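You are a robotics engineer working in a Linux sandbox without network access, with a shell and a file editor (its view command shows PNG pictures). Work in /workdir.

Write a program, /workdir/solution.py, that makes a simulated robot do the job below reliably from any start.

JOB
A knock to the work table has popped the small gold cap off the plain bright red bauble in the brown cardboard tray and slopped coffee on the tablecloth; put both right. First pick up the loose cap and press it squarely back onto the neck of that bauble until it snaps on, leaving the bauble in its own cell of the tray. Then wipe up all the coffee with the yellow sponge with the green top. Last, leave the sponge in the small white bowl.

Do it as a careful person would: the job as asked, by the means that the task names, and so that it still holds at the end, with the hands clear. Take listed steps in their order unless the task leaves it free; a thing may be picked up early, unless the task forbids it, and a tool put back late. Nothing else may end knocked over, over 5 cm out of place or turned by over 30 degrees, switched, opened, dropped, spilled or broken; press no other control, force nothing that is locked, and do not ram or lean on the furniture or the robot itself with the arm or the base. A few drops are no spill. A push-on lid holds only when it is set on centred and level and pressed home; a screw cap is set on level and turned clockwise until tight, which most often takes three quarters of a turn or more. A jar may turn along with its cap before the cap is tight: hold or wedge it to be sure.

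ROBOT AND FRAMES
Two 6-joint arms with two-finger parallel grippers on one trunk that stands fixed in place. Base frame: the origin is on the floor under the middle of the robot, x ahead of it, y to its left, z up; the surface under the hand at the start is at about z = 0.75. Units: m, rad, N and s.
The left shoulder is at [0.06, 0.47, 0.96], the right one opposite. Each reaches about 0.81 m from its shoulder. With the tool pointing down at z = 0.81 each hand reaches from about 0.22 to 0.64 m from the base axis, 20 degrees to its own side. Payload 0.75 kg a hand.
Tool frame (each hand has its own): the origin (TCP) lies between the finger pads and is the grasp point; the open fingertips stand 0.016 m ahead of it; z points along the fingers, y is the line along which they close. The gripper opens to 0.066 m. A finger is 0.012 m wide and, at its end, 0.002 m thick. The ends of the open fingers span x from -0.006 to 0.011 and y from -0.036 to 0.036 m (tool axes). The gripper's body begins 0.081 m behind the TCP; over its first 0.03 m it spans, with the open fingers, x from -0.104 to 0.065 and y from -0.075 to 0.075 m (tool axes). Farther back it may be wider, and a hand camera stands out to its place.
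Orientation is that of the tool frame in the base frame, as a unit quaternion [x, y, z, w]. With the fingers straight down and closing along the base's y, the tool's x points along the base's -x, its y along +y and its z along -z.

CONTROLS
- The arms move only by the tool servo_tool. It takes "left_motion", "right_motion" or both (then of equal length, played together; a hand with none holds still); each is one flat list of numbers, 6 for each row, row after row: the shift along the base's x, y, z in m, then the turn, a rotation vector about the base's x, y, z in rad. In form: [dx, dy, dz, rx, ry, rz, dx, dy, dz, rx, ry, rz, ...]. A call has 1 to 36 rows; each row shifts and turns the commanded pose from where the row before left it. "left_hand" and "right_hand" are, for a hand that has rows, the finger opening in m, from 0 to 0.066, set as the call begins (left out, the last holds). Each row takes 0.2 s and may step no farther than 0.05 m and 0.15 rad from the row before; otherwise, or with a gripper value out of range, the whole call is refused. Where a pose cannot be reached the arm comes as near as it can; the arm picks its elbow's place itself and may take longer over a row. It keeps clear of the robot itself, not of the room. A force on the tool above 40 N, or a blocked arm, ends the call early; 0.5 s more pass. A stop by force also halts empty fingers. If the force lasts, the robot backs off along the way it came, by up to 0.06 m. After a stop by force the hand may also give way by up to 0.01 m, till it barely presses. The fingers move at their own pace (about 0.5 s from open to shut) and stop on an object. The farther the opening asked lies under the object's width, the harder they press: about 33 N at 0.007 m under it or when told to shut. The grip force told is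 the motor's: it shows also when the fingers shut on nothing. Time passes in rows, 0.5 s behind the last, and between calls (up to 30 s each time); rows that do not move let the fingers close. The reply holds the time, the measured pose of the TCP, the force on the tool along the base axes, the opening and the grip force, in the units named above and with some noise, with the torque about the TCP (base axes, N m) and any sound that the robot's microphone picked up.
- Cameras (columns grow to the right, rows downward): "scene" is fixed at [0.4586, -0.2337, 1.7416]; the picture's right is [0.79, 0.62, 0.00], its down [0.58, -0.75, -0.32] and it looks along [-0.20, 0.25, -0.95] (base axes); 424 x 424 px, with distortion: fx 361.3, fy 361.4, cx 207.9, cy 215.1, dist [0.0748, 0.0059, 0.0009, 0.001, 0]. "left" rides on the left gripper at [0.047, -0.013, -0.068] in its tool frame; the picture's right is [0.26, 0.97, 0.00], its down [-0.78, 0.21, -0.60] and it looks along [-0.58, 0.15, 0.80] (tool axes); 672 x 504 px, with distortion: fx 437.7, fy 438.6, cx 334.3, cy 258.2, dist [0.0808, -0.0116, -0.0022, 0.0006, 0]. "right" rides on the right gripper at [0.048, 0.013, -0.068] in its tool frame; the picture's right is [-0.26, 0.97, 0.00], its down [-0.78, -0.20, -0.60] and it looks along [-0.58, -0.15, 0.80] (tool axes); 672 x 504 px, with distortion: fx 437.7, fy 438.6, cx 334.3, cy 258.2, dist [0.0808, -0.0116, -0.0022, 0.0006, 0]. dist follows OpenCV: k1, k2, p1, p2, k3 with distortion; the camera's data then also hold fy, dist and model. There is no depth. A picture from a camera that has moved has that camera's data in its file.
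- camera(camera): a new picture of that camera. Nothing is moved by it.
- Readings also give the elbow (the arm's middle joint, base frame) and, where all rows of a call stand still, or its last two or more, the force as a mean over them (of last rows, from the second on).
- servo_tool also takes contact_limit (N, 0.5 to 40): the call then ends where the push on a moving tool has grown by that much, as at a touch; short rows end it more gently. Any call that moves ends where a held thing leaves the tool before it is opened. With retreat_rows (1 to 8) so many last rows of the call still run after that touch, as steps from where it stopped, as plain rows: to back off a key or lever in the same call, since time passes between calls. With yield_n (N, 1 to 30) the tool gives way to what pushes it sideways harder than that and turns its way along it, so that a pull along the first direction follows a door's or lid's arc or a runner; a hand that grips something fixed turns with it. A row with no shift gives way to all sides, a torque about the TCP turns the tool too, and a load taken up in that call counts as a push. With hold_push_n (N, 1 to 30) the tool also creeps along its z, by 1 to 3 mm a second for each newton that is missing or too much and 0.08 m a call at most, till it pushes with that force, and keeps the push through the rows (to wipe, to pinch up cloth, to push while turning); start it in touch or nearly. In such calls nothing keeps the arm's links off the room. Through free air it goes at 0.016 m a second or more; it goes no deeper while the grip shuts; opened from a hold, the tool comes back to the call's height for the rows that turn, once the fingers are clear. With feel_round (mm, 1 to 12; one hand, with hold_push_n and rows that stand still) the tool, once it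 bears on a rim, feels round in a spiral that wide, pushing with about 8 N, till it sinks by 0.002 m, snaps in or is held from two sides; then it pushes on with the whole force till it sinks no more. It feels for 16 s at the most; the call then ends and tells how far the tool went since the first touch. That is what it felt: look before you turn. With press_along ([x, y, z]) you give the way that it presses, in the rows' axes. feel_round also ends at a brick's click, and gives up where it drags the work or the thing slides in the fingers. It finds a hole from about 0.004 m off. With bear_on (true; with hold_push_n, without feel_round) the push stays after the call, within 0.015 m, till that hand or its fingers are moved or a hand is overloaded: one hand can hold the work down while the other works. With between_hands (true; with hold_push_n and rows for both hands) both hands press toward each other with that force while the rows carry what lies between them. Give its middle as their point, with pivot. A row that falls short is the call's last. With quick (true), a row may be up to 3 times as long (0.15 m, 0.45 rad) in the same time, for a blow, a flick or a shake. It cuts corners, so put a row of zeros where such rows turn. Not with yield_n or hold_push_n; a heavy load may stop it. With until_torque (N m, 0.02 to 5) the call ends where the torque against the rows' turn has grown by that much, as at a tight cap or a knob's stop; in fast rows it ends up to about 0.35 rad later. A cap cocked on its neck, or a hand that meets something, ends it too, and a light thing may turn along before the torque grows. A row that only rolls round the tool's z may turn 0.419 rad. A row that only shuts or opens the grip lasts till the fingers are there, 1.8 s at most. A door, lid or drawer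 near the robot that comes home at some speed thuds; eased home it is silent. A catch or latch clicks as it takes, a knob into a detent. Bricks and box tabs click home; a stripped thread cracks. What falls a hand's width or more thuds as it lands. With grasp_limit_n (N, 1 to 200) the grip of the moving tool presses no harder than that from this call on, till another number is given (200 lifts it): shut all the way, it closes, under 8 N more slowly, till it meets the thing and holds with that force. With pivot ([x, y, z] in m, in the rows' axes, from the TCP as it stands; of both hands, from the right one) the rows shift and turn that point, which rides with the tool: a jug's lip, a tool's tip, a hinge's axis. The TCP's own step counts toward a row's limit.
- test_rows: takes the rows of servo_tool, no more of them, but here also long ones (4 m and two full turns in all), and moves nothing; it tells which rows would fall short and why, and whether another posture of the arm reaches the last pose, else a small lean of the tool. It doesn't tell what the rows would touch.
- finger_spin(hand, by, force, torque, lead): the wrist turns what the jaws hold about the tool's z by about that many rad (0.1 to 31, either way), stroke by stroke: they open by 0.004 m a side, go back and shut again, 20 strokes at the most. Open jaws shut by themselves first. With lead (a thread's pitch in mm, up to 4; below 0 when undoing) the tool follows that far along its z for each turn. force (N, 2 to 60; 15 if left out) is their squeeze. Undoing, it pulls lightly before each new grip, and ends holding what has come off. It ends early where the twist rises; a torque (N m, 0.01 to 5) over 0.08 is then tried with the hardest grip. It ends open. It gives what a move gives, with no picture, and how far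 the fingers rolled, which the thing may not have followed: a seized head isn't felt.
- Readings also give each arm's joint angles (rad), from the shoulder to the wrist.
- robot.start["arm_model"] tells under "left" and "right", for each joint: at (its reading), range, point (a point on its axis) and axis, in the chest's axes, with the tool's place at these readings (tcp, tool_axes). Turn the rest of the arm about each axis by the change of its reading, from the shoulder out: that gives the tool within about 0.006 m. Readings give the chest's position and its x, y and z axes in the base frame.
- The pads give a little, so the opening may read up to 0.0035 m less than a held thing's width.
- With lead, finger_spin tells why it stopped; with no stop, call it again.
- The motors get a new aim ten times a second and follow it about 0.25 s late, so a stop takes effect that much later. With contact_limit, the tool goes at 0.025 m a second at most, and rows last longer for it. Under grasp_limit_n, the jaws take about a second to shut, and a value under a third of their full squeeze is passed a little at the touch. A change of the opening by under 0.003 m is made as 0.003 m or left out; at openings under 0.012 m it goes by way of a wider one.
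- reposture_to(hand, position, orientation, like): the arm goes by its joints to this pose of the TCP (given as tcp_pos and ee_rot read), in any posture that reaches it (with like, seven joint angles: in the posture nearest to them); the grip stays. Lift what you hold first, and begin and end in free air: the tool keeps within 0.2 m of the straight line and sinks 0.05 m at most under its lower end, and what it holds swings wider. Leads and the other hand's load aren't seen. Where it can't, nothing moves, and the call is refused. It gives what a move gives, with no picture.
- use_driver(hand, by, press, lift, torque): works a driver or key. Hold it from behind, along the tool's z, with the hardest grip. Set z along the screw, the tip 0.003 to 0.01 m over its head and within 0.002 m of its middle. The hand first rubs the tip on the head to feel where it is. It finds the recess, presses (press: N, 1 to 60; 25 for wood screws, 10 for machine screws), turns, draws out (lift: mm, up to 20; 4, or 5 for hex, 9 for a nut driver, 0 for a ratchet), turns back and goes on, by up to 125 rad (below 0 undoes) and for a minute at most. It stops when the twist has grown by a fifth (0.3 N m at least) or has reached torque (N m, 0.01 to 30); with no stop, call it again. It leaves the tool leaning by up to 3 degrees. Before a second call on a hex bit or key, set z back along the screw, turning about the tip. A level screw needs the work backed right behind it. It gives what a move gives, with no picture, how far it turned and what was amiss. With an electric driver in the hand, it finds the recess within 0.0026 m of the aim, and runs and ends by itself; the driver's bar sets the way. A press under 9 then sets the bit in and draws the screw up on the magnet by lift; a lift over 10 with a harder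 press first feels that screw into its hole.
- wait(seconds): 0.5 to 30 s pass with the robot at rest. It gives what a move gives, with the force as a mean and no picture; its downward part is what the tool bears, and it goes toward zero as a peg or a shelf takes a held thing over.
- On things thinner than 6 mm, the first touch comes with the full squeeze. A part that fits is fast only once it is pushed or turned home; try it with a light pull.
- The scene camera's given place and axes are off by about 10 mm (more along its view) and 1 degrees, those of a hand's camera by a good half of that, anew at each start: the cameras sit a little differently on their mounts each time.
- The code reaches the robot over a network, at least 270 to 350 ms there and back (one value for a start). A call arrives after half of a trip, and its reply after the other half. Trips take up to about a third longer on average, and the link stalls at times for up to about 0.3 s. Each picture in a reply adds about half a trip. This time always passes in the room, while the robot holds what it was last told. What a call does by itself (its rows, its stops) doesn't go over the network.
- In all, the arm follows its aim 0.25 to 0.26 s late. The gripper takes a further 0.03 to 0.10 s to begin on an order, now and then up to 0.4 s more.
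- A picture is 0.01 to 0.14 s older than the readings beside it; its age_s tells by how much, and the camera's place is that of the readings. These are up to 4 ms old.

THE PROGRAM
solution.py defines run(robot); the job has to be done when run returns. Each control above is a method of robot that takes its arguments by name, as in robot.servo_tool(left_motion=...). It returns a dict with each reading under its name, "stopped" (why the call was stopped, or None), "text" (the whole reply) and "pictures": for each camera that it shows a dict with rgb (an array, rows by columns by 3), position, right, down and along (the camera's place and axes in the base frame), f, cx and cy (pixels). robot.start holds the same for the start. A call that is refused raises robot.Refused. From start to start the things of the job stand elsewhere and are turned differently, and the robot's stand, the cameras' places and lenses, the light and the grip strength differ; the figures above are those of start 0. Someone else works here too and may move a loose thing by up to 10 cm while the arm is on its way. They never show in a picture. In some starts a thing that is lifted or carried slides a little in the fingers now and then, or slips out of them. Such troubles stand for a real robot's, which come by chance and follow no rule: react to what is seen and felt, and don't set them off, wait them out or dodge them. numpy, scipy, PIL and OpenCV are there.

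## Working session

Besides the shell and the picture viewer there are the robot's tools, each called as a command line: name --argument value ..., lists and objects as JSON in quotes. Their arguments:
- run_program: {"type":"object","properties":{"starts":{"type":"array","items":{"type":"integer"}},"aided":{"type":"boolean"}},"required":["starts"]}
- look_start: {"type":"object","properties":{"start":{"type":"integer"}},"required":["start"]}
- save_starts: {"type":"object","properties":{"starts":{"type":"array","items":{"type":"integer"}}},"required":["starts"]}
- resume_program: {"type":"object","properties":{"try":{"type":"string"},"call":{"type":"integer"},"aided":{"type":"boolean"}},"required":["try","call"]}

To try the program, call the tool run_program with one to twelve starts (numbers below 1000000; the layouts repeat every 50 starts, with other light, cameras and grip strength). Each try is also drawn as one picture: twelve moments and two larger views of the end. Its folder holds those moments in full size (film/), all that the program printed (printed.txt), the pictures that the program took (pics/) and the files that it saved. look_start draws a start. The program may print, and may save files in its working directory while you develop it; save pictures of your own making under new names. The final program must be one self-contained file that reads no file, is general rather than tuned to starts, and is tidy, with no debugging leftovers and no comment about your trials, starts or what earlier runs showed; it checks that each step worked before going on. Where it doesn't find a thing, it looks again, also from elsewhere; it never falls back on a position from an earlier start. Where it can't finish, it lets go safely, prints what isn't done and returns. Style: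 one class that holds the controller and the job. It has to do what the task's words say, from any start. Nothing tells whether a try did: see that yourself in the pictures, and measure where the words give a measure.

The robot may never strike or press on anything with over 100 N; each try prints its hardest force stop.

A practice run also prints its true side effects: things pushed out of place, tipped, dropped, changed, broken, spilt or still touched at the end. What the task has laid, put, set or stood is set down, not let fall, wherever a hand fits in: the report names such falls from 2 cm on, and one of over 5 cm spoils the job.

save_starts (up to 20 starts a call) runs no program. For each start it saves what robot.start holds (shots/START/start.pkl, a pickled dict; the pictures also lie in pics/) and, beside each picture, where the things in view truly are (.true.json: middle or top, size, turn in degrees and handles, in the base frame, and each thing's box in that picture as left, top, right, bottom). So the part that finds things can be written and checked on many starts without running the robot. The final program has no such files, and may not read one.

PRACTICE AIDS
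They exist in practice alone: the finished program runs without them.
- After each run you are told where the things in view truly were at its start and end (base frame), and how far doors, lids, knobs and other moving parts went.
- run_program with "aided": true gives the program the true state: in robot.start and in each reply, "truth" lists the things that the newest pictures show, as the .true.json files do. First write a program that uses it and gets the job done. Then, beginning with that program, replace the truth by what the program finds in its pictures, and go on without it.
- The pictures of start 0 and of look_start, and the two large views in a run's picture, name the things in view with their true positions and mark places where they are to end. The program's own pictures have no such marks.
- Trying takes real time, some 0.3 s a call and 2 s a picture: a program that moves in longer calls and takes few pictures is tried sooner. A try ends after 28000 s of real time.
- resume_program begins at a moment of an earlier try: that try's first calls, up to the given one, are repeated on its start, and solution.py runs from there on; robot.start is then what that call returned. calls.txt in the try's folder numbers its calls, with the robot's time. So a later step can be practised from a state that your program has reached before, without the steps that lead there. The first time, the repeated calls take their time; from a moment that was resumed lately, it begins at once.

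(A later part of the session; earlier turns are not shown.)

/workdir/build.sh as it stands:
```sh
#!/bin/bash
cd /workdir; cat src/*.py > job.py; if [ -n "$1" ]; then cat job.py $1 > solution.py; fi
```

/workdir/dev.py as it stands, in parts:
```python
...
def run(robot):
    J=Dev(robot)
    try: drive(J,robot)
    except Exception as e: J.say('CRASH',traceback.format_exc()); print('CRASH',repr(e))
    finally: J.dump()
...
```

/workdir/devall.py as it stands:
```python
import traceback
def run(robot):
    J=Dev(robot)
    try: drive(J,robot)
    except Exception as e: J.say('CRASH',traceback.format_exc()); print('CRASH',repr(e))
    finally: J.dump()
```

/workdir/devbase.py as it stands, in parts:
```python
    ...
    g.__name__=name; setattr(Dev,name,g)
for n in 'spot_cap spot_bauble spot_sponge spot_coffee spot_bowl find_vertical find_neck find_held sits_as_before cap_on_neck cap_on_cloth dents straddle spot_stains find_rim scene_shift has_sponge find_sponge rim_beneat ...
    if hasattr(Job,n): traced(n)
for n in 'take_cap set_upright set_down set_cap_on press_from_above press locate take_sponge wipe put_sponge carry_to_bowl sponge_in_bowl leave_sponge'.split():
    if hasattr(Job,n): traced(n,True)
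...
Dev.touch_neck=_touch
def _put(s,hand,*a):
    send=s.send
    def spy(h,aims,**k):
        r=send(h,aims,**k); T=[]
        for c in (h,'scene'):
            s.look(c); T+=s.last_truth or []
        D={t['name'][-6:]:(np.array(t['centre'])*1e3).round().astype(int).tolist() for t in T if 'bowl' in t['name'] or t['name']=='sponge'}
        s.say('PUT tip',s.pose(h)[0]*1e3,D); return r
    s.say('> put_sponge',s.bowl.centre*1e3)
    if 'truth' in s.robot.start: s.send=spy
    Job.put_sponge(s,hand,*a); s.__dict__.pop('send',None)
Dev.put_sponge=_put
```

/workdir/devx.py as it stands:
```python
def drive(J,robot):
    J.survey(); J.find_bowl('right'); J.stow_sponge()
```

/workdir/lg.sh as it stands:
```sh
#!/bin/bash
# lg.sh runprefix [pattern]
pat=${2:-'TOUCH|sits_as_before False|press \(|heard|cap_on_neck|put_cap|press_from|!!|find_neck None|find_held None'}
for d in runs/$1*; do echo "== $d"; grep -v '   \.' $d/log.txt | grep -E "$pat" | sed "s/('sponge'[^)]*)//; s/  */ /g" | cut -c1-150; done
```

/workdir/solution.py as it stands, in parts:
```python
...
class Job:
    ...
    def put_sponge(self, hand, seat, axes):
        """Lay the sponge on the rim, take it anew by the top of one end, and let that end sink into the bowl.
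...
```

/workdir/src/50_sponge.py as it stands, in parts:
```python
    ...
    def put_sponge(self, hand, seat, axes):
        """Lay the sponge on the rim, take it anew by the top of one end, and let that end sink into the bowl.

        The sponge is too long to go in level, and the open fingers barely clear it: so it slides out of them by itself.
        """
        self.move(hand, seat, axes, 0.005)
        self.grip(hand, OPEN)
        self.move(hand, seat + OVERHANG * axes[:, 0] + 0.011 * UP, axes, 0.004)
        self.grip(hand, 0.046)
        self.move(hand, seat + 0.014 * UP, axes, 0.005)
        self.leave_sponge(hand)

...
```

run_program --starts '[122,138,20,24]' --aided true

```text
start 122: the program ran to its end; ended at 126 s after 60 calls; force stops 0; side effects: sponge is still touched; sponge was laid on the spill, not wiped over it; picture: runs/044_start122/film.png
truly, at the start (base frame, m): plain bauble middle [0.374, 0.278, 0.786], turned -90.0 degrees; sponge middle [0.269, -0.203, 0.766]; weighing bowl middle [0.445, -0.252, 0.774], turned -180.0 degrees; bauble cap middle [0.374, 0.134, 0.823], turned -90.0 degrees; bauble cap middle [0.374, 0.206, 0.823], turned -90.0 degrees; bauble cap middle [0.374, 0.062, 0.823], turned -90.0 degrees; bauble cap middle [0.446, 0.134, 0.823], turned -90.0 degrees; bauble cap middle [0.446, 0.206, 0.823], turned -90.0 degrees; plain bauble middle [0.374, 0.134, 0.786], turned -90.0 degrees; plain bauble middle [0.374, 0.062, 0.786], turned -90.0 degrees; plain bauble middle [0.374, 0.206, 0.786], turned -90.0 degrees; bauble cap middle [0.29, 0.02, 0.759], turned -90.0 degrees; bauble cap middle [0.446, 0.278, 0.823], turned -90.0 degrees; plain bauble middle [0.446, 0.134, 0.786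], turned -90.0 degrees; plain bauble middle [0.446, 0.206, 0.786], turned -90.0 degrees; bauble tray middle [0.41, 0.17, 0.764], turned -90.0 degrees
truly, at the end (base frame, m): plain bauble middle [0.374, 0.278, 0.786], turned -90.0 degrees; sponge middle [0.446, -0.252, 0.83]; weighing bowl middle [0.445, -0.252, 0.774], turned -180.0 degrees; kitchen scale tare button middle [0.539, -0.155, 0.769], slid to -0.0 (shut 0.0, open 0.002); transfer sheet middle [0.57, -0.28, 0.751], its own corners [[0.525, -0.235, 0.75], [0.525, -0.325, 0.75], [0.615, -0.325, 0.75], [0.615, -0.235, 0.75]], 100% lying open; rubber stamp middle [0.54, -0.39, 0.789], turned -90.0 degrees; kitchen scale middle [0.625, -0.1, 0.759], turned -90.0 degrees; ink pad middle [0.68, -0.39, 0.758], turned -90.0 degrees; gift card middle [0.545, -0.51, 0.75], turned -90.0 degrees; fillable bauble middle [0.76, -0.25, 0.773], turned -90.0 degrees; bauble cap middle [0.374, 0.062, 0.823], turned -90.0 degrees; wooden ring stand middle [0.76, -0.25, 0.757], turned -90.0 degrees; bauble cap middle [0.29, 0.02, 0.759], turned -90.0 degrees; plain bauble middle [0.374, 0.062, 0.786], turned -90.0 degrees; coin middle [0.615, -0.53, 0.751], turned -90.0 degrees; coin middle [0.61, -0.57, 0.751], turned -90.0 degrees
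truly, parts that move: kitchen scale tare button slides from 0 (shut) to 2 (open) mm: -0 at the start, -0 to -0 on the way, -0 at the end; turntable switch slides from 0 (shut) to 14 (open) mm: 0 at the start, 0 to 0 on the way, 0 at the end; heat press switch slides from 0 (shut) to 14 (open) mm: 0 at the start, 0 to 0 on the way, 0 at the end; cash box lid turns from 0 (shut) to 105 (open) degrees: -0 at the start, -0 to -0 on the way, -0 at the end
CRASH TypeError('_put() takes 2 positional arguments but 4 were given')

start 138: the program ran to its end; ended at 83 s after 41 calls; force stops 0; side effects: sponge is still touched; sponge was laid on the spill, not wiped over it; picture: runs/044_start138/film.png
truly, at the start (base frame, m): plain bauble middle [0.374, 0.278, 0.786], turned -90.0 degrees; sponge middle [0.3, -0.349, 0.766]; weighing bowl middle [0.442, -0.301, 0.774], turned 99.0 degrees; bauble cap middle [0.374, 0.134, 0.823], turned -90.0 degrees; bauble cap middle [0.374, 0.206, 0.823], turned -90.0 degrees; bauble cap middle [0.374, 0.062, 0.823], turned -90.0 degrees; bauble cap middle [0.446, 0.134, 0.823], turned -90.0 degrees; plain bauble middle [0.374, 0.134, 0.786], turned -90.0 degrees; bauble cap middle [0.446, 0.206, 0.823], turned -90.0 degrees; plain bauble middle [0.374, 0.206, 0.786], turned -90.0 degrees; plain bauble middle [0.374, 0.062, 0.786], turned -90.0 degrees; plain bauble middle [0.446, 0.134, 0.786], turned -90.0 degrees; plain bauble middle [0.446, 0.206, 0.786], turned -90.0 degrees; bauble cap middle [0.446, 0.278, 0.823], turned -90.0 degrees; bauble tray middle [0.41, 0.17, 0.764], turned -90.0 degrees; bauble cap middle [0.29, 0.02, 0.759], turned -90.0 degrees
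truly, at the end (base frame, m): plain bauble middle [0.374, 0.278, 0.786], turned -90.0 degrees; sponge middle [0.44, -0.299, 0.831]; weighing bowl middle [0.442, -0.301, 0.774], turned 99.0 degrees; rubber stamp middle [0.54, -0.39, 0.789], turned -90.0 degrees; transfer sheet middle [0.57, -0.28, 0.751], its own corners [[0.525, -0.235, 0.75], [0.525, -0.325, 0.75], [0.615, -0.325, 0.75], [0.615, -0.235, 0.75]], 100% lying open; kitchen scale tare button middle [0.539, -0.155, 0.769], slid to -0.0 (shut 0.0, open 0.002); ink pad middle [0.68, -0.39, 0.758], turned -90.0 degrees; gift card middle [0.545, -0.51, 0.75], turned -90.0 degrees; kitchen scale middle [0.625, -0.1, 0.759], turned -90.0 degrees; bauble top half middle [0.76, -0.25, 0.819], turned -90.0 degrees; fillable bauble middle [0.76, -0.25, 0.773], turned -90.0 degrees; wooden ring stand middle [0.76, -0.25, 0.757], turned -90.0 degrees; star-print card stand middle [0.7, -0.53, 0.761], turned -87.0 degrees; bauble cap middle [0.29, 0.02, 0.759], turned -90.0 degrees; bauble cap middle [0.374, 0.062, 0.823], turned -90.0 degrees; plain bauble middle [0.374, 0.062, 0.786], turned -90.0 degrees
truly, parts that move: kitchen scale tare button slides from 0 (shut) to 2 (open) mm: -0 at the start, -0 to -0 on the way, -0 at the end; heat press switch slides from 0 (shut) to 14 (open) mm: 0 at the start, 0 to 0 on the way, 0 at the end; engraver switch slides from 0 (shut) to 14 (open) mm: 0 at the start, 0 to 0 on the way, 0 at the end
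CRASH TypeError('_put() takes 2 positional arguments but 4 were given')

start 20: the program ran to its end; ended at 95 s after 46 calls; force stops 0; side effects: sponge is still touched; sponge was laid on the spill, not wiped over it; picture: runs/044_start20/film.png
truly, at the start (base frame, m): plain bauble middle [0.324, 0.278, 0.786], turned -90.0 degrees; sponge middle [0.277, -0.347, 0.766]; weighing bowl middle [0.41, -0.25, 0.774], turned -90.0 degrees; bauble cap middle [0.324, 0.134, 0.823], turned -90.0 degrees; bauble cap middle [0.324, 0.206, 0.823], turned -90.0 degrees; bauble cap middle [0.396, 0.134, 0.823], turned -90.0 degrees; bauble cap middle [0.324, 0.062, 0.823], turned -90.0 degrees; bauble cap middle [0.396, 0.206, 0.823], turned -90.0 degrees; plain bauble middle [0.324, 0.134, 0.786], turned -90.0 degrees; kitchen scale tare button middle [0.489, -0.155, 0.769], slid to -0.0 (shut 0.0, open 0.002); plain bauble middle [0.324, 0.206, 0.786], turned -90.0 degrees; plain bauble middle [0.396, 0.134, 0.786], turned -90.0 degrees; plain bauble middle [0.324, 0.062, 0.786], turned -90.0 degrees; bauble cap middle [0.396, 0.278, 0.823], turned -90.0 degrees; plain bauble middle [0.396, 0.206, 0.786], turned -90.0 degrees; bauble tray middle [0.36, 0.17, 0.764], turned -90.0 degrees
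truly, at the end (base frame, m): plain bauble middle [0.324, 0.278, 0.786], turned -90.0 degrees; sponge middle [0.41, -0.249, 0.83]; weighing bowl middle [0.41, -0.25, 0.774], turned -90.0 degrees; kitchen scale tare button middle [0.489, -0.155, 0.769], slid to -0.0 (shut 0.0, open 0.002); transfer sheet middle [0.52, -0.28, 0.751], its own corners [[0.475, -0.235, 0.75], [0.475, -0.325, 0.75], [0.565, -0.325, 0.75], [0.565, -0.235, 0.75]], 100% lying open; rubber stamp middle [0.49, -0.39, 0.789], turned -90.0 degrees; kitchen scale middle [0.575, -0.1, 0.759], turned -90.0 degrees; ink pad middle [0.63, -0.39, 0.758], turned -90.0 degrees; gift card middle [0.495, -0.51, 0.75], turned -90.0 degrees; bauble top half middle [0.71, -0.25, 0.819], turned -90.0 degrees; fillable bauble middle [0.71, -0.25, 0.773], turned -90.0 degrees; wooden ring stand middle [0.71, -0.25, 0.757], turned -90.0 degrees; bauble cap middle [0.324, 0.062, 0.823], turned -90.0 degrees; plain bauble middle [0.324, 0.062, 0.786], turned -90.0 degrees; bauble cap middle [0.24, 0.02, 0.759], turned -90.0 degrees; bauble cap middle [0.396, 0.278, 0.823], turned -90.0 degrees
truly, parts that move: kitchen scale tare button slides from 0 (shut) to 2 (open) mm: -0 at the start, -0 to -0 on the way, -0 at the end; turntable switch slides from 0 (shut) to 14 (open) mm: 0 at the start, 0 to 0 on the way, 0 at the end; cash box lid turns from 0 (shut) to 105 (open) degrees: -0 at the start, -0 to -0 on the way, -0 at the end; cash box key turns from 0 (shut) to 90 (open) degrees: 0 at the start, 0 to 0 on the way, 0 at the end
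CRASH TypeError('_put() takes 2 positional arguments but 4 were given')

start 24: the program ran to its end; ended at 126 s after 62 calls; force stops 0; side effects: sponge is still touched; sponge was laid on the spill, not wiped over it; picture: runs/044_start24/film.png
truly, at the start (base frame, m): plain bauble middle [0.374, 0.278, 0.786], turned -90.0 degrees; sponge middle [0.273, -0.188, 0.766]; weighing bowl middle [0.44, -0.345, 0.774], turned -94.0 degrees; bauble cap middle [0.374, 0.134, 0.823], turned -90.0 degrees; bauble cap middle [0.374, 0.206, 0.823], turned -90.0 degrees; bauble cap middle [0.446, 0.134, 0.823], turned -90.0 degrees; bauble cap middle [0.446, 0.206, 0.823], turned -90.0 degrees; plain bauble middle [0.374, 0.134, 0.786], turned -90.0 degrees; plain bauble middle [0.374, 0.206, 0.786], turned -90.0 degrees; plain bauble middle [0.446, 0.134, 0.786], turned -90.0 degrees; bauble cap middle [0.446, 0.278, 0.823], turned -90.0 degrees; plain bauble middle [0.446, 0.206, 0.786], turned -90.0 degrees; plain bauble middle [0.374, 0.062, 0.786], turned -90.0 degrees; bauble tray middle [0.41, 0.17, 0.764], turned -90.0 degrees; plain bauble middle [0.446, 0.278, 0.786], turned -90.0 degrees; turntable switch middle [0.529, 0.107, 0.767], slid to 0.0 (shut 0.0, open 0.014)
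truly, at the end (base frame, m): plain bauble middle [0.374, 0.278, 0.786], turned -90.0 degrees; sponge middle [0.394, -0.275, 0.829]; weighing bowl middle [0.395, -0.274, 0.774], turned -91.0 degrees; transfer sheet middle [0.57, -0.28, 0.751], its own corners [[0.525, -0.235, 0.75], [0.525, -0.325, 0.75], [0.615, -0.325, 0.75], [0.615, -0.235, 0.75]], 100% lying open; rubber stamp middle [0.54, -0.39, 0.789], turned -90.0 degrees; kitchen scale tare button middle [0.539, -0.155, 0.769], slid to -0.0 (shut 0.0, open 0.002); gift card middle [0.545, -0.51, 0.75], turned -90.0 degrees; kitchen scale middle [0.625, -0.1, 0.759], turned -90.0 degrees; ink pad middle [0.68, -0.39, 0.758], turned -90.0 degrees; bauble cap middle [0.29, 0.02, 0.759], turned -90.0 degrees; bauble cap middle [0.374, 0.062, 0.823], turned -90.0 degrees; plain bauble middle [0.374, 0.062, 0.786], turned -90.0 degrees; coin middle [0.615, -0.53, 0.751], turned -90.0 degrees; bauble top half middle [0.76, -0.25, 0.819], turned -90.0 degrees; fillable bauble middle [0.76, -0.25, 0.773], turned -90.0 degrees; wooden ring stand middle [0.76, -0.25, 0.757], turned -90.0 degrees
truly, parts that move: turntable switch slides from 0 (shut) to 14 (open) mm: 0 at the start, 0 to 0 on the way, 0 at the end; kitchen scale tare button slides from 0 (shut) to 2 (open) mm: -0 at the start, -0 to -0 on the way, -0 at the end; engraver switch slides from 0 (shut) to 14 (open) mm: 0 at the start, 0 to 0 on the way, 0 at the end; cash box lid turns from 0 (shut) to 105 (open) degrees: -0 at the start, -0 to -0 on the way, -0 at the end
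CRASH TypeError('_put() takes 2 positional arguments but 4 were given')
```

```bash
cd /workdir && grep -n "_put\|has_sponge find" devbase.py devall.py | cut -c1-120; python - <<'E'
for p in ('devbase.py','devall.py'):
    s=open(p).read()
    s=s.replace('def _put(s,hand):','def _put(s,hand,*a):').replace('Job.put_sponge(s,hand);','Job.put_sponge(s,hand,*a);').replace("has_sponge find_sponge'","has_sponge find_sponge rim_beneath'").replace("carry_to_bowl sponge_in_bowl'","carry_to_bowl sponge_in_bowl leave_sponge'")
    open(p,'w').write(s)
E
cat devbase.py devall.py devx.py > dev.py; ./build.sh dev.py; grep -n "def _put\|Job.put_sponge" solution.py | cut -c1-100
```

```text
devbase.py:40:for n in 'spot_cap spot_bauble spot_sponge spot_coffee spot_bowl find_vertical find_neck find_held sits_as
devbase.py:48:def _put(s,hand):
devbase.py:59:Dev.put_sponge=_put
1493:def _put(s,hand,*a):
1503:    Job.put_sponge(s,hand,*a); s.__dict__.pop('send',None)
```

run_program --starts '[122,138,20,24]' --aided true

```text
start 122: the program ran to its end; ended at 180 s after 92 calls; force stops 0; side effects: sponge was laid on the spill, not wiped over it; picture: runs/045_start122/film.png
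truly, at the start (base frame, m): plain bauble middle [0.374, 0.278, 0.786], turned -90.0 degrees; sponge middle [0.269, -0.203, 0.766]; weighing bowl middle [0.445, -0.252, 0.774], turned -180.0 degrees; bauble cap middle [0.374, 0.134, 0.823], turned -90.0 degrees; bauble cap middle [0.374, 0.206, 0.823], turned -90.0 degrees; bauble cap middle [0.374, 0.062, 0.823], turned -90.0 degrees; bauble cap middle [0.446, 0.134, 0.823], turned -90.0 degrees; bauble cap middle [0.446, 0.206, 0.823], turned -90.0 degrees; plain bauble middle [0.374, 0.134, 0.786], turned -90.0 degrees; plain bauble middle [0.374, 0.062, 0.786], turned -90.0 degrees; plain bauble middle [0.374, 0.206, 0.786], turned -90.0 degrees; bauble cap middle [0.29, 0.02, 0.759], turned -90.0 degrees; bauble cap middle [0.446, 0.278, 0.823], turned -90.0 degrees; plain bauble middle [0.446, 0.134, 0.786], turned -90.0 degrees; plain bauble middle [0.446, 0.206, 0.786], turned -90.0 degrees; bauble tray middle [0.41, 0.17, 0.764], turned -90.0 degrees
truly, at the end (base frame, m): plain bauble middle [0.374, 0.278, 0.786], turned -90.0 degrees; sponge middle [0.419, -0.181, 0.801]; weighing bowl middle [0.407, -0.188, 0.774], turned -179.0 degrees; bauble cap middle [0.446, 0.278, 0.823], turned -90.0 degrees; bauble cap middle [0.374, 0.206, 0.823], turned -90.0 degrees; plain bauble middle [0.446, 0.278, 0.786], turned -90.0 degrees; heat press switch middle [0.534, 0.577, 0.771], slid to 0.0 (shut 0.0, open 0.014); plain bauble middle [0.374, 0.206, 0.786], turned -90.0 degrees; rubber stamp middle [0.54, -0.39, 0.789], turned -90.0 degrees; white print blank middle [0.545, 0.46, 0.751], turned -90.0 degrees; bauble cap middle [0.446, 0.206, 0.823], turned -90.0 degrees; gift card middle [0.545, -0.51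, 0.75], turned -90.0 degrees; cash box key middle [0.52, -0.723, 0.79], turned to 0.0 degrees (shut 0.0, open 90.0); plain bauble middle [0.446, 0.206, 0.786], turned -90.0 degrees; bauble cap middle [0.374, 0.134, 0.823], turned -90.0 degrees
truly, parts that move: kitchen scale tare button slides from 0 (shut) to 2 (open) mm: -0 at the start, -0 to -0 on the way, -0 at the end; turntable switch slides from 0 (shut) to 14 (open) mm: 0 at the start, 0 to 0 on the way, 0 at the end; heat press switch slides from 0 (shut) to 14 (open) mm: 0 at the start, 0 to 0 on the way, 0 at the end; cash box lid turns from 0 (shut) to 105 (open) degrees: -0 at the start, -0 to -0 on the way, -0 at the end; cash box key turns from 0 (shut) to 90 (open) degrees: 0 at the start, 0 to 0 on the way, 0 at the end

start 138: the program ran to its end; ended at 120 s after 70 calls; force stops 0; side effects: sponge was laid on the spill, not wiped over it; picture: runs/045_start138/film.png
truly, at the start (base frame, m): plain bauble middle [0.374, 0.278, 0.786], turned -90.0 degrees; sponge middle [0.3, -0.349, 0.766]; weighing bowl middle [0.442, -0.301, 0.774], turned 99.0 degrees; bauble cap middle [0.374, 0.134, 0.823], turned -90.0 degrees; bauble cap middle [0.374, 0.206, 0.823], turned -90.0 degrees; bauble cap middle [0.374, 0.062, 0.823], turned -90.0 degrees; bauble cap middle [0.446, 0.134, 0.823], turned -90.0 degrees; plain bauble middle [0.374, 0.134, 0.786], turned -90.0 degrees; bauble cap middle [0.446, 0.206, 0.823], turned -90.0 degrees; plain bauble middle [0.374, 0.206, 0.786], turned -90.0 degrees; plain bauble middle [0.374, 0.062, 0.786], turned -90.0 degrees; plain bauble middle [0.446, 0.134, 0.786], turned -90.0 degrees; plain bauble middle [0.446, 0.206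, 0.786], turned -90.0 degrees; bauble cap middle [0.446, 0.278, 0.823], turned -90.0 degrees; bauble tray middle [0.41, 0.17, 0.764], turned -90.0 degrees; bauble cap middle [0.29, 0.02, 0.759], turned -90.0 degrees
truly, at the end (base frame, m): plain bauble middle [0.374, 0.278, 0.786], turned -90.0 degrees; sponge middle [0.454, -0.298, 0.8]; weighing bowl middle [0.442, -0.301, 0.774], turned 99.0 degrees; bauble cap middle [0.446, 0.278, 0.823], turned -90.0 degrees; bauble cap middle [0.374, 0.206, 0.823], turned -90.0 degrees; plain bauble middle [0.446, 0.278, 0.786], turned -90.0 degrees; heat press switch middle [0.534, 0.577, 0.771], slid to 0.0 (shut 0.0, open 0.014); rubber stamp middle [0.54, -0.39, 0.789], turned -90.0 degrees; plain bauble middle [0.374, 0.206, 0.786], turned -90.0 degrees; gift card middle [0.545, -0.51, 0.75], turned -90.0 degrees; white print blank middle [0.545, 0.46, 0.751], turned -90.0 degrees; bauble cap middle [0.446, 0.206, 0.823], turned -90.0 degrees; plain bauble middle [0.446, 0.206, 0.786], turned -90.0 degrees; engraver switch middle [0.634, 0.287, 0.95], slid to 0.0 (shut 0.0, open 0.014)
truly, parts that move: kitchen scale tare button slides from 0 (shut) to 2 (open) mm: -0 at the start, -0 to -0 on the way, -0 at the end; heat press switch slides from 0 (shut) to 14 (open) mm: 0 at the start, 0 to 0 on the way, 0 at the end; engraver switch slides from 0 (shut) to 14 (open) mm: 0 at the start, 0 to 0 on the way, 0 at the end

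start 20: the program ran to its end; ended at 118 s after 66 calls; force stops 0; side effects: sponge was laid on the spill, not wiped over it; picture: runs/045_start20/film.png
truly, at the start (base frame, m): plain bauble middle [0.324, 0.278, 0.786], turned -90.0 degrees; sponge middle [0.277, -0.347, 0.766]; weighing bowl middle [0.41, -0.25, 0.774], turned -90.0 degrees; bauble cap middle [0.324, 0.134, 0.823], turned -90.0 degrees; bauble cap middle [0.324, 0.206, 0.823], turned -90.0 degrees; bauble cap middle [0.396, 0.134, 0.823], turned -90.0 degrees; bauble cap middle [0.324, 0.062, 0.823], turned -90.0 degrees; bauble cap middle [0.396, 0.206, 0.823], turned -90.0 degrees; plain bauble middle [0.324, 0.134, 0.786], turned -90.0 degrees; kitchen scale tare button middle [0.489, -0.155, 0.769], slid to -0.0 (shut 0.0, open 0.002); plain bauble middle [0.324, 0.206, 0.786], turned -90.0 degrees; plain bauble middle [0.396, 0.134, 0.786], turned -90.0 degrees; plain bauble middle [0.324, 0.062, 0.786], turned -90.0 degrees; bauble cap middle [0.396, 0.278, 0.823], turned -90.0 degrees; plain bauble middle [0.396, 0.206, 0.786], turned -90.0 degrees; bauble tray middle [0.36, 0.17, 0.764], turned -90.0 degrees
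truly, at the end (base frame, m): plain bauble middle [0.324, 0.278, 0.786], turned -90.0 degrees; sponge middle [0.421, -0.244, 0.8]; weighing bowl middle [0.41, -0.25, 0.774], turned -90.0 degrees; bauble cap middle [0.396, 0.278, 0.823], turned -90.0 degrees; rubber stamp middle [0.49, -0.39, 0.789], turned -90.0 degrees; plain bauble middle [0.396, 0.278, 0.786], turned -90.0 degrees; bauble cap middle [0.324, 0.206, 0.823], turned -90.0 degrees; gift card middle [0.495, -0.51, 0.75], turned -90.0 degrees; bauble cap middle [0.396, 0.206, 0.823], turned -90.0 degrees; plain bauble middle [0.324, 0.206, 0.786], turned -90.0 degrees; plain bauble middle [0.396, 0.206, 0.786], turned -90.0 degrees; coin middle [0.565, -0.53, 0.751], turned -90.0 degrees; coin middle [0.56, -0.57, 0.751], turned -90.0 degrees; cash box lid middle [0.55, -0.725, 0.826], turned to -0.0 degrees (shut 0.0, open 105.0); bauble cap middle [0.324, 0.134, 0.823], turned -90.0 degrees
truly, parts that move: kitchen scale tare button slides from 0 (shut) to 2 (open) mm: -0 at the start, -0 to -0 on the way, -0 at the end; turntable switch slides from 0 (shut) to 14 (open) mm: 0 at the start, 0 to 0 on the way, 0 at the end; cash box lid turns from 0 (shut) to 105 (open) degrees: -0 at the start, -0 to -0 on the way, -0 at the end; cash box key turns from 0 (shut) to 90 (open) degrees: 0 at the start, 0 to 0 on the way, 0 at the end

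start 24: the program ran to its end; ended at 119 s after 68 calls; force stops 0; side effects: sponge was laid on the spill, not wiped over it; picture: runs/045_start24/film.png
truly, at the start (base frame, m): plain bauble middle [0.374, 0.278, 0.786], turned -90.0 degrees; sponge middle [0.273, -0.188, 0.766]; weighing bowl middle [0.44, -0.345, 0.774], turned -94.0 degrees; bauble cap middle [0.374, 0.134, 0.823], turned -90.0 degrees; bauble cap middle [0.374, 0.206, 0.823], turned -90.0 degrees; bauble cap middle [0.446, 0.134, 0.823], turned -90.0 degrees; bauble cap middle [0.446, 0.206, 0.823], turned -90.0 degrees; plain bauble middle [0.374, 0.134, 0.786], turned -90.0 degrees; plain bauble middle [0.374, 0.206, 0.786], turned -90.0 degrees; plain bauble middle [0.446, 0.134, 0.786], turned -90.0 degrees; bauble cap middle [0.446, 0.278, 0.823], turned -90.0 degrees; plain bauble middle [0.446, 0.206, 0.786], turned -90.0 degrees; plain bauble middle [0.374, 0.062, 0.786], turned -90.0 degrees; bauble tray middle [0.41, 0.17, 0.764], turned -90.0 degrees; plain bauble middle [0.446, 0.278, 0.786], turned -90.0 degrees; turntable switch middle [0.529, 0.107, 0.767], slid to 0.0 (shut 0.0, open 0.014)
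truly, at the end (base frame, m): plain bauble middle [0.374, 0.278, 0.786], turned -90.0 degrees; sponge middle [0.452, -0.341, 0.8]; weighing bowl middle [0.44, -0.345, 0.774], turned -94.0 degrees; bauble cap middle [0.446, 0.278, 0.823], turned -90.0 degrees; bauble cap middle [0.374, 0.206, 0.823], turned -90.0 degrees; plain bauble middle [0.446, 0.278, 0.786], turned -90.0 degrees; rubber stamp middle [0.54, -0.39, 0.789], turned -90.0 degrees; plain bauble middle [0.374, 0.206, 0.786], turned -90.0 degrees; gift card middle [0.545, -0.51, 0.75], turned -90.0 degrees; white print blank middle [0.545, 0.46, 0.751], turned -90.0 degrees; bauble cap middle [0.446, 0.206, 0.823], turned -90.0 degrees; cash box key middle [0.52, -0.723, 0.79], turned to 0.0 degrees (shut 0.0, open 90.0); plain bauble middle [0.446, 0.206, 0.786], turned -90.0 degrees; engraver switch middle [0.634, 0.287, 0.95], slid to 0.0 (shut 0.0, open 0.014)
truly, parts that move: turntable switch slides from 0 (shut) to 14 (open) mm: 0 at the start, 0 to 0 on the way, 0 at the end; kitchen scale tare button slides from 0 (shut) to 2 (open) mm: -0 at the start, -0 to -0 on the way, -0 at the end; engraver switch slides from 0 (shut) to 14 (open) mm: 0 at the start, 0 to 0 on the way, 0 at the end; cash box lid turns from 0 (shut) to 105 (open) degrees: -0 at the start, -0 to -0 on the way, -0 at the end; cash box key turns from 0 (shut) to 90 (open) degrees: 0 at the start, 0 to 0 on the way, 0 at the end
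```

```bash
cd /workdir && ./lg.sh 045 'PUT|put_sponge|find_rim|rim_beneath|!!|CRASH|Error|sponge_in_bowl [TF]|leave_' | cut -c1-110
```

```text
== runs/045_start122
t27 find_rim {centre=[ 446. -249. 795.] score=0.7713}
t36 find_rim {centre=[ 454. -242. 789.] score=0.7839}
t62 find_rim {centre=[ 407.8 -196.3 801. ] score=1.695}
t70 find_rim {centre=[ 408.8 -195.3 801. ] score=1.908}
t126 rim_beneath False
t145 rim_beneath False
t145 > put_sponge [ 408.8 -195.3 801. ]
t148 PUT tip [ 408.2 -195. 808.1] {'sponge': [410, -186, 815], 'g bowl': [407, -188, 774]}
t151 PUT tip [ 408.2 -194.9 808.3] {'sponge': [410, -186, 814], 'g bowl': [407, -188, 774]}
t155 PUT tip [ 392.3 -209.5 819. ] {'sponge': [410, -187, 814], 'g bowl': [407, -188, 774]}
t158 PUT tip [ 391.8 -209.4 819. ] {'sponge': [410, -187, 814], 'g bowl': [407, -188, 774]}
t162 PUT tip [ 408.4 -195.6 823.8] {'sponge': [427, -173, 817], 'g bowl': [407, -188, 774]}
t162 > leave_sponge (right)
t165 PUT tip [ 408.3 -195.6 824.3] {'sponge': [419, -181, 801], 'g bowl': [407, -188, 774]}
t169 PUT tip [ 408.7 -195. 858.2] {'sponge': [419, -181, 801], 'g bowl': [407, -188, 774]}
t179 sponge_in_bowl True
== runs/045_start138
t26 find_rim {centre=[ 444.5 -299.4 799. ] score=3.096}
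t31 find_rim {centre=[ 445.5 -300.4 799. ] score=2.482}
t88 rim_beneath True
t88 > put_sponge [ 445.5 -300.4 799. ]
t91 PUT tip [ 445.9 -300.6 808. ] {'sponge': [442, -301, 815], 'g bowl': [442, -301, 774]}
t93 PUT tip [ 445.9 -299.8 807.6] {'sponge': [441, -301, 815], 'g bowl': [442, -301, 774]}
t98 PUT tip [ 425.3 -308.1 817.5] {'sponge': [441, -302, 815], 'g bowl': [442, -301, 774]}
t100 PUT tip [ 425.3 -308.1 817.7] {'sponge': [441, -302, 814], 'g bowl': [442, -301, 774]}
t104 PUT tip [ 445.8 -301.8 822.9] {'sponge': [461, -295, 817], 'g bowl': [442, -301, 774]}
t104 > leave_sponge (right)
t106 PUT tip [ 445.7 -301.4 822.9] {'sponge': [454, -298, 800], 'g bowl': [442, -301, 774]}
t110 PUT tip [ 445.8 -302.6 856. ] {'sponge': [454, -298, 800], 'g bowl': [442, -301, 774]}
t120 sponge_in_bowl True
== runs/045_start20
t22 find_rim {centre=[ 410.8 -248.1 799. ] score=2.253}
t28 find_rim {centre=[ 411.8 -248.1 799. ] score=2.233}
t65 !! stopped in row 2 (right hand): the held thing left the tool; the commanded pose is now the measured one
t83 rim_beneath True
t83 > put_sponge [ 411.8 -248.1 799. ]
t86 PUT tip [ 410.3 -249.6 807.3] {'sponge': [409, -251, 815], 'g bowl': [410, -250, 774]}
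t89 PUT tip [ 410.2 -249.7 807.4] {'sponge': [409, -251, 815], 'g bowl': [410, -250, 774]}
t93 PUT tip [ 393.1 -259.9 816.1] {'sponge': [409, -252, 815], 'g bowl': [410, -250, 774]}
t96 !! stopped in row 2 (right hand): the held thing left the tool; the commanded pose is now the measured one
t96 PUT tip [ 393.2 -260. 816.3] {'sponge': [409, -251, 814], 'g bowl': [410, -250, 774]}
t100 PUT tip [ 410.3 -249.4 819.2] {'sponge': [426, -241, 815], 'g bowl': [410, -250, 774]}
t100 > leave_sponge (right)
t103 PUT tip [ 410.2 -248.8 819.4] {'sponge': [421, -244, 800], 'g bowl': [410, -250, 774]}
t107 PUT tip [ 410.7 -248.5 851.8] {'sponge': [421, -244, 800], 'g bowl': [410, -250, 774]}
t118 sponge_in_bowl True
== runs/045_start24
t24 find_rim {centre=[ 436.1 -344.7 803. ] score=1.542}
t31 find_rim {centre=[ 440.1 -345.7 799. ] score=1.573}
t86 rim_beneath True
t86 > put_sponge [ 440.1 -345.7 799. ]
t90 PUT tip [ 440.5 -346.8 808.4] {'sponge': [440, -347, 816], 'g bowl': [440, -345, 774]}
t93 PUT tip [ 440.6 -346.7 808.6] {'sponge': [440, -346, 815], 'g bowl': [440, -345, 774]}
t97 PUT tip [ 420. -351.3 819.4] {'sponge': [439, -346, 815], 'g bowl': [440, -345, 774]}
t99 PUT tip [ 419.8 -351.5 819.5] {'sponge': [439, -346, 814], 'g bowl': [440, -345, 774]}
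t103 PUT tip [ 438.9 -346. 820.1] {'sponge': [458, -340, 814], 'g bowl': [441, -345, 776]}
t103 > leave_sponge (right)
t106 PUT tip [ 439.2 -345.9 820.3] {'sponge': [452, -341, 800], 'g bowl': [440, -345, 774]}
t110 PUT tip [ 438.5 -347.4 853.4] {'sponge': [452, -341, 800], 'g bowl': [440, -345, 774]}
t119 sponge_in_bowl True
```

```bash
cd /workdir && sed -i 's/self.move(hand, seat + 0.014 \* UP, axes, 0.005)/self.move(hand, seat + 0.015 * UP, axes, 0.005)/' src/50_sponge.py && cat > devx.py <<'E'
def drive(J,robot):
    J.run()
E
cat devbase.py devall.py devx.py > dev.py; ./build.sh dev.py
```

```text
(no output)
```

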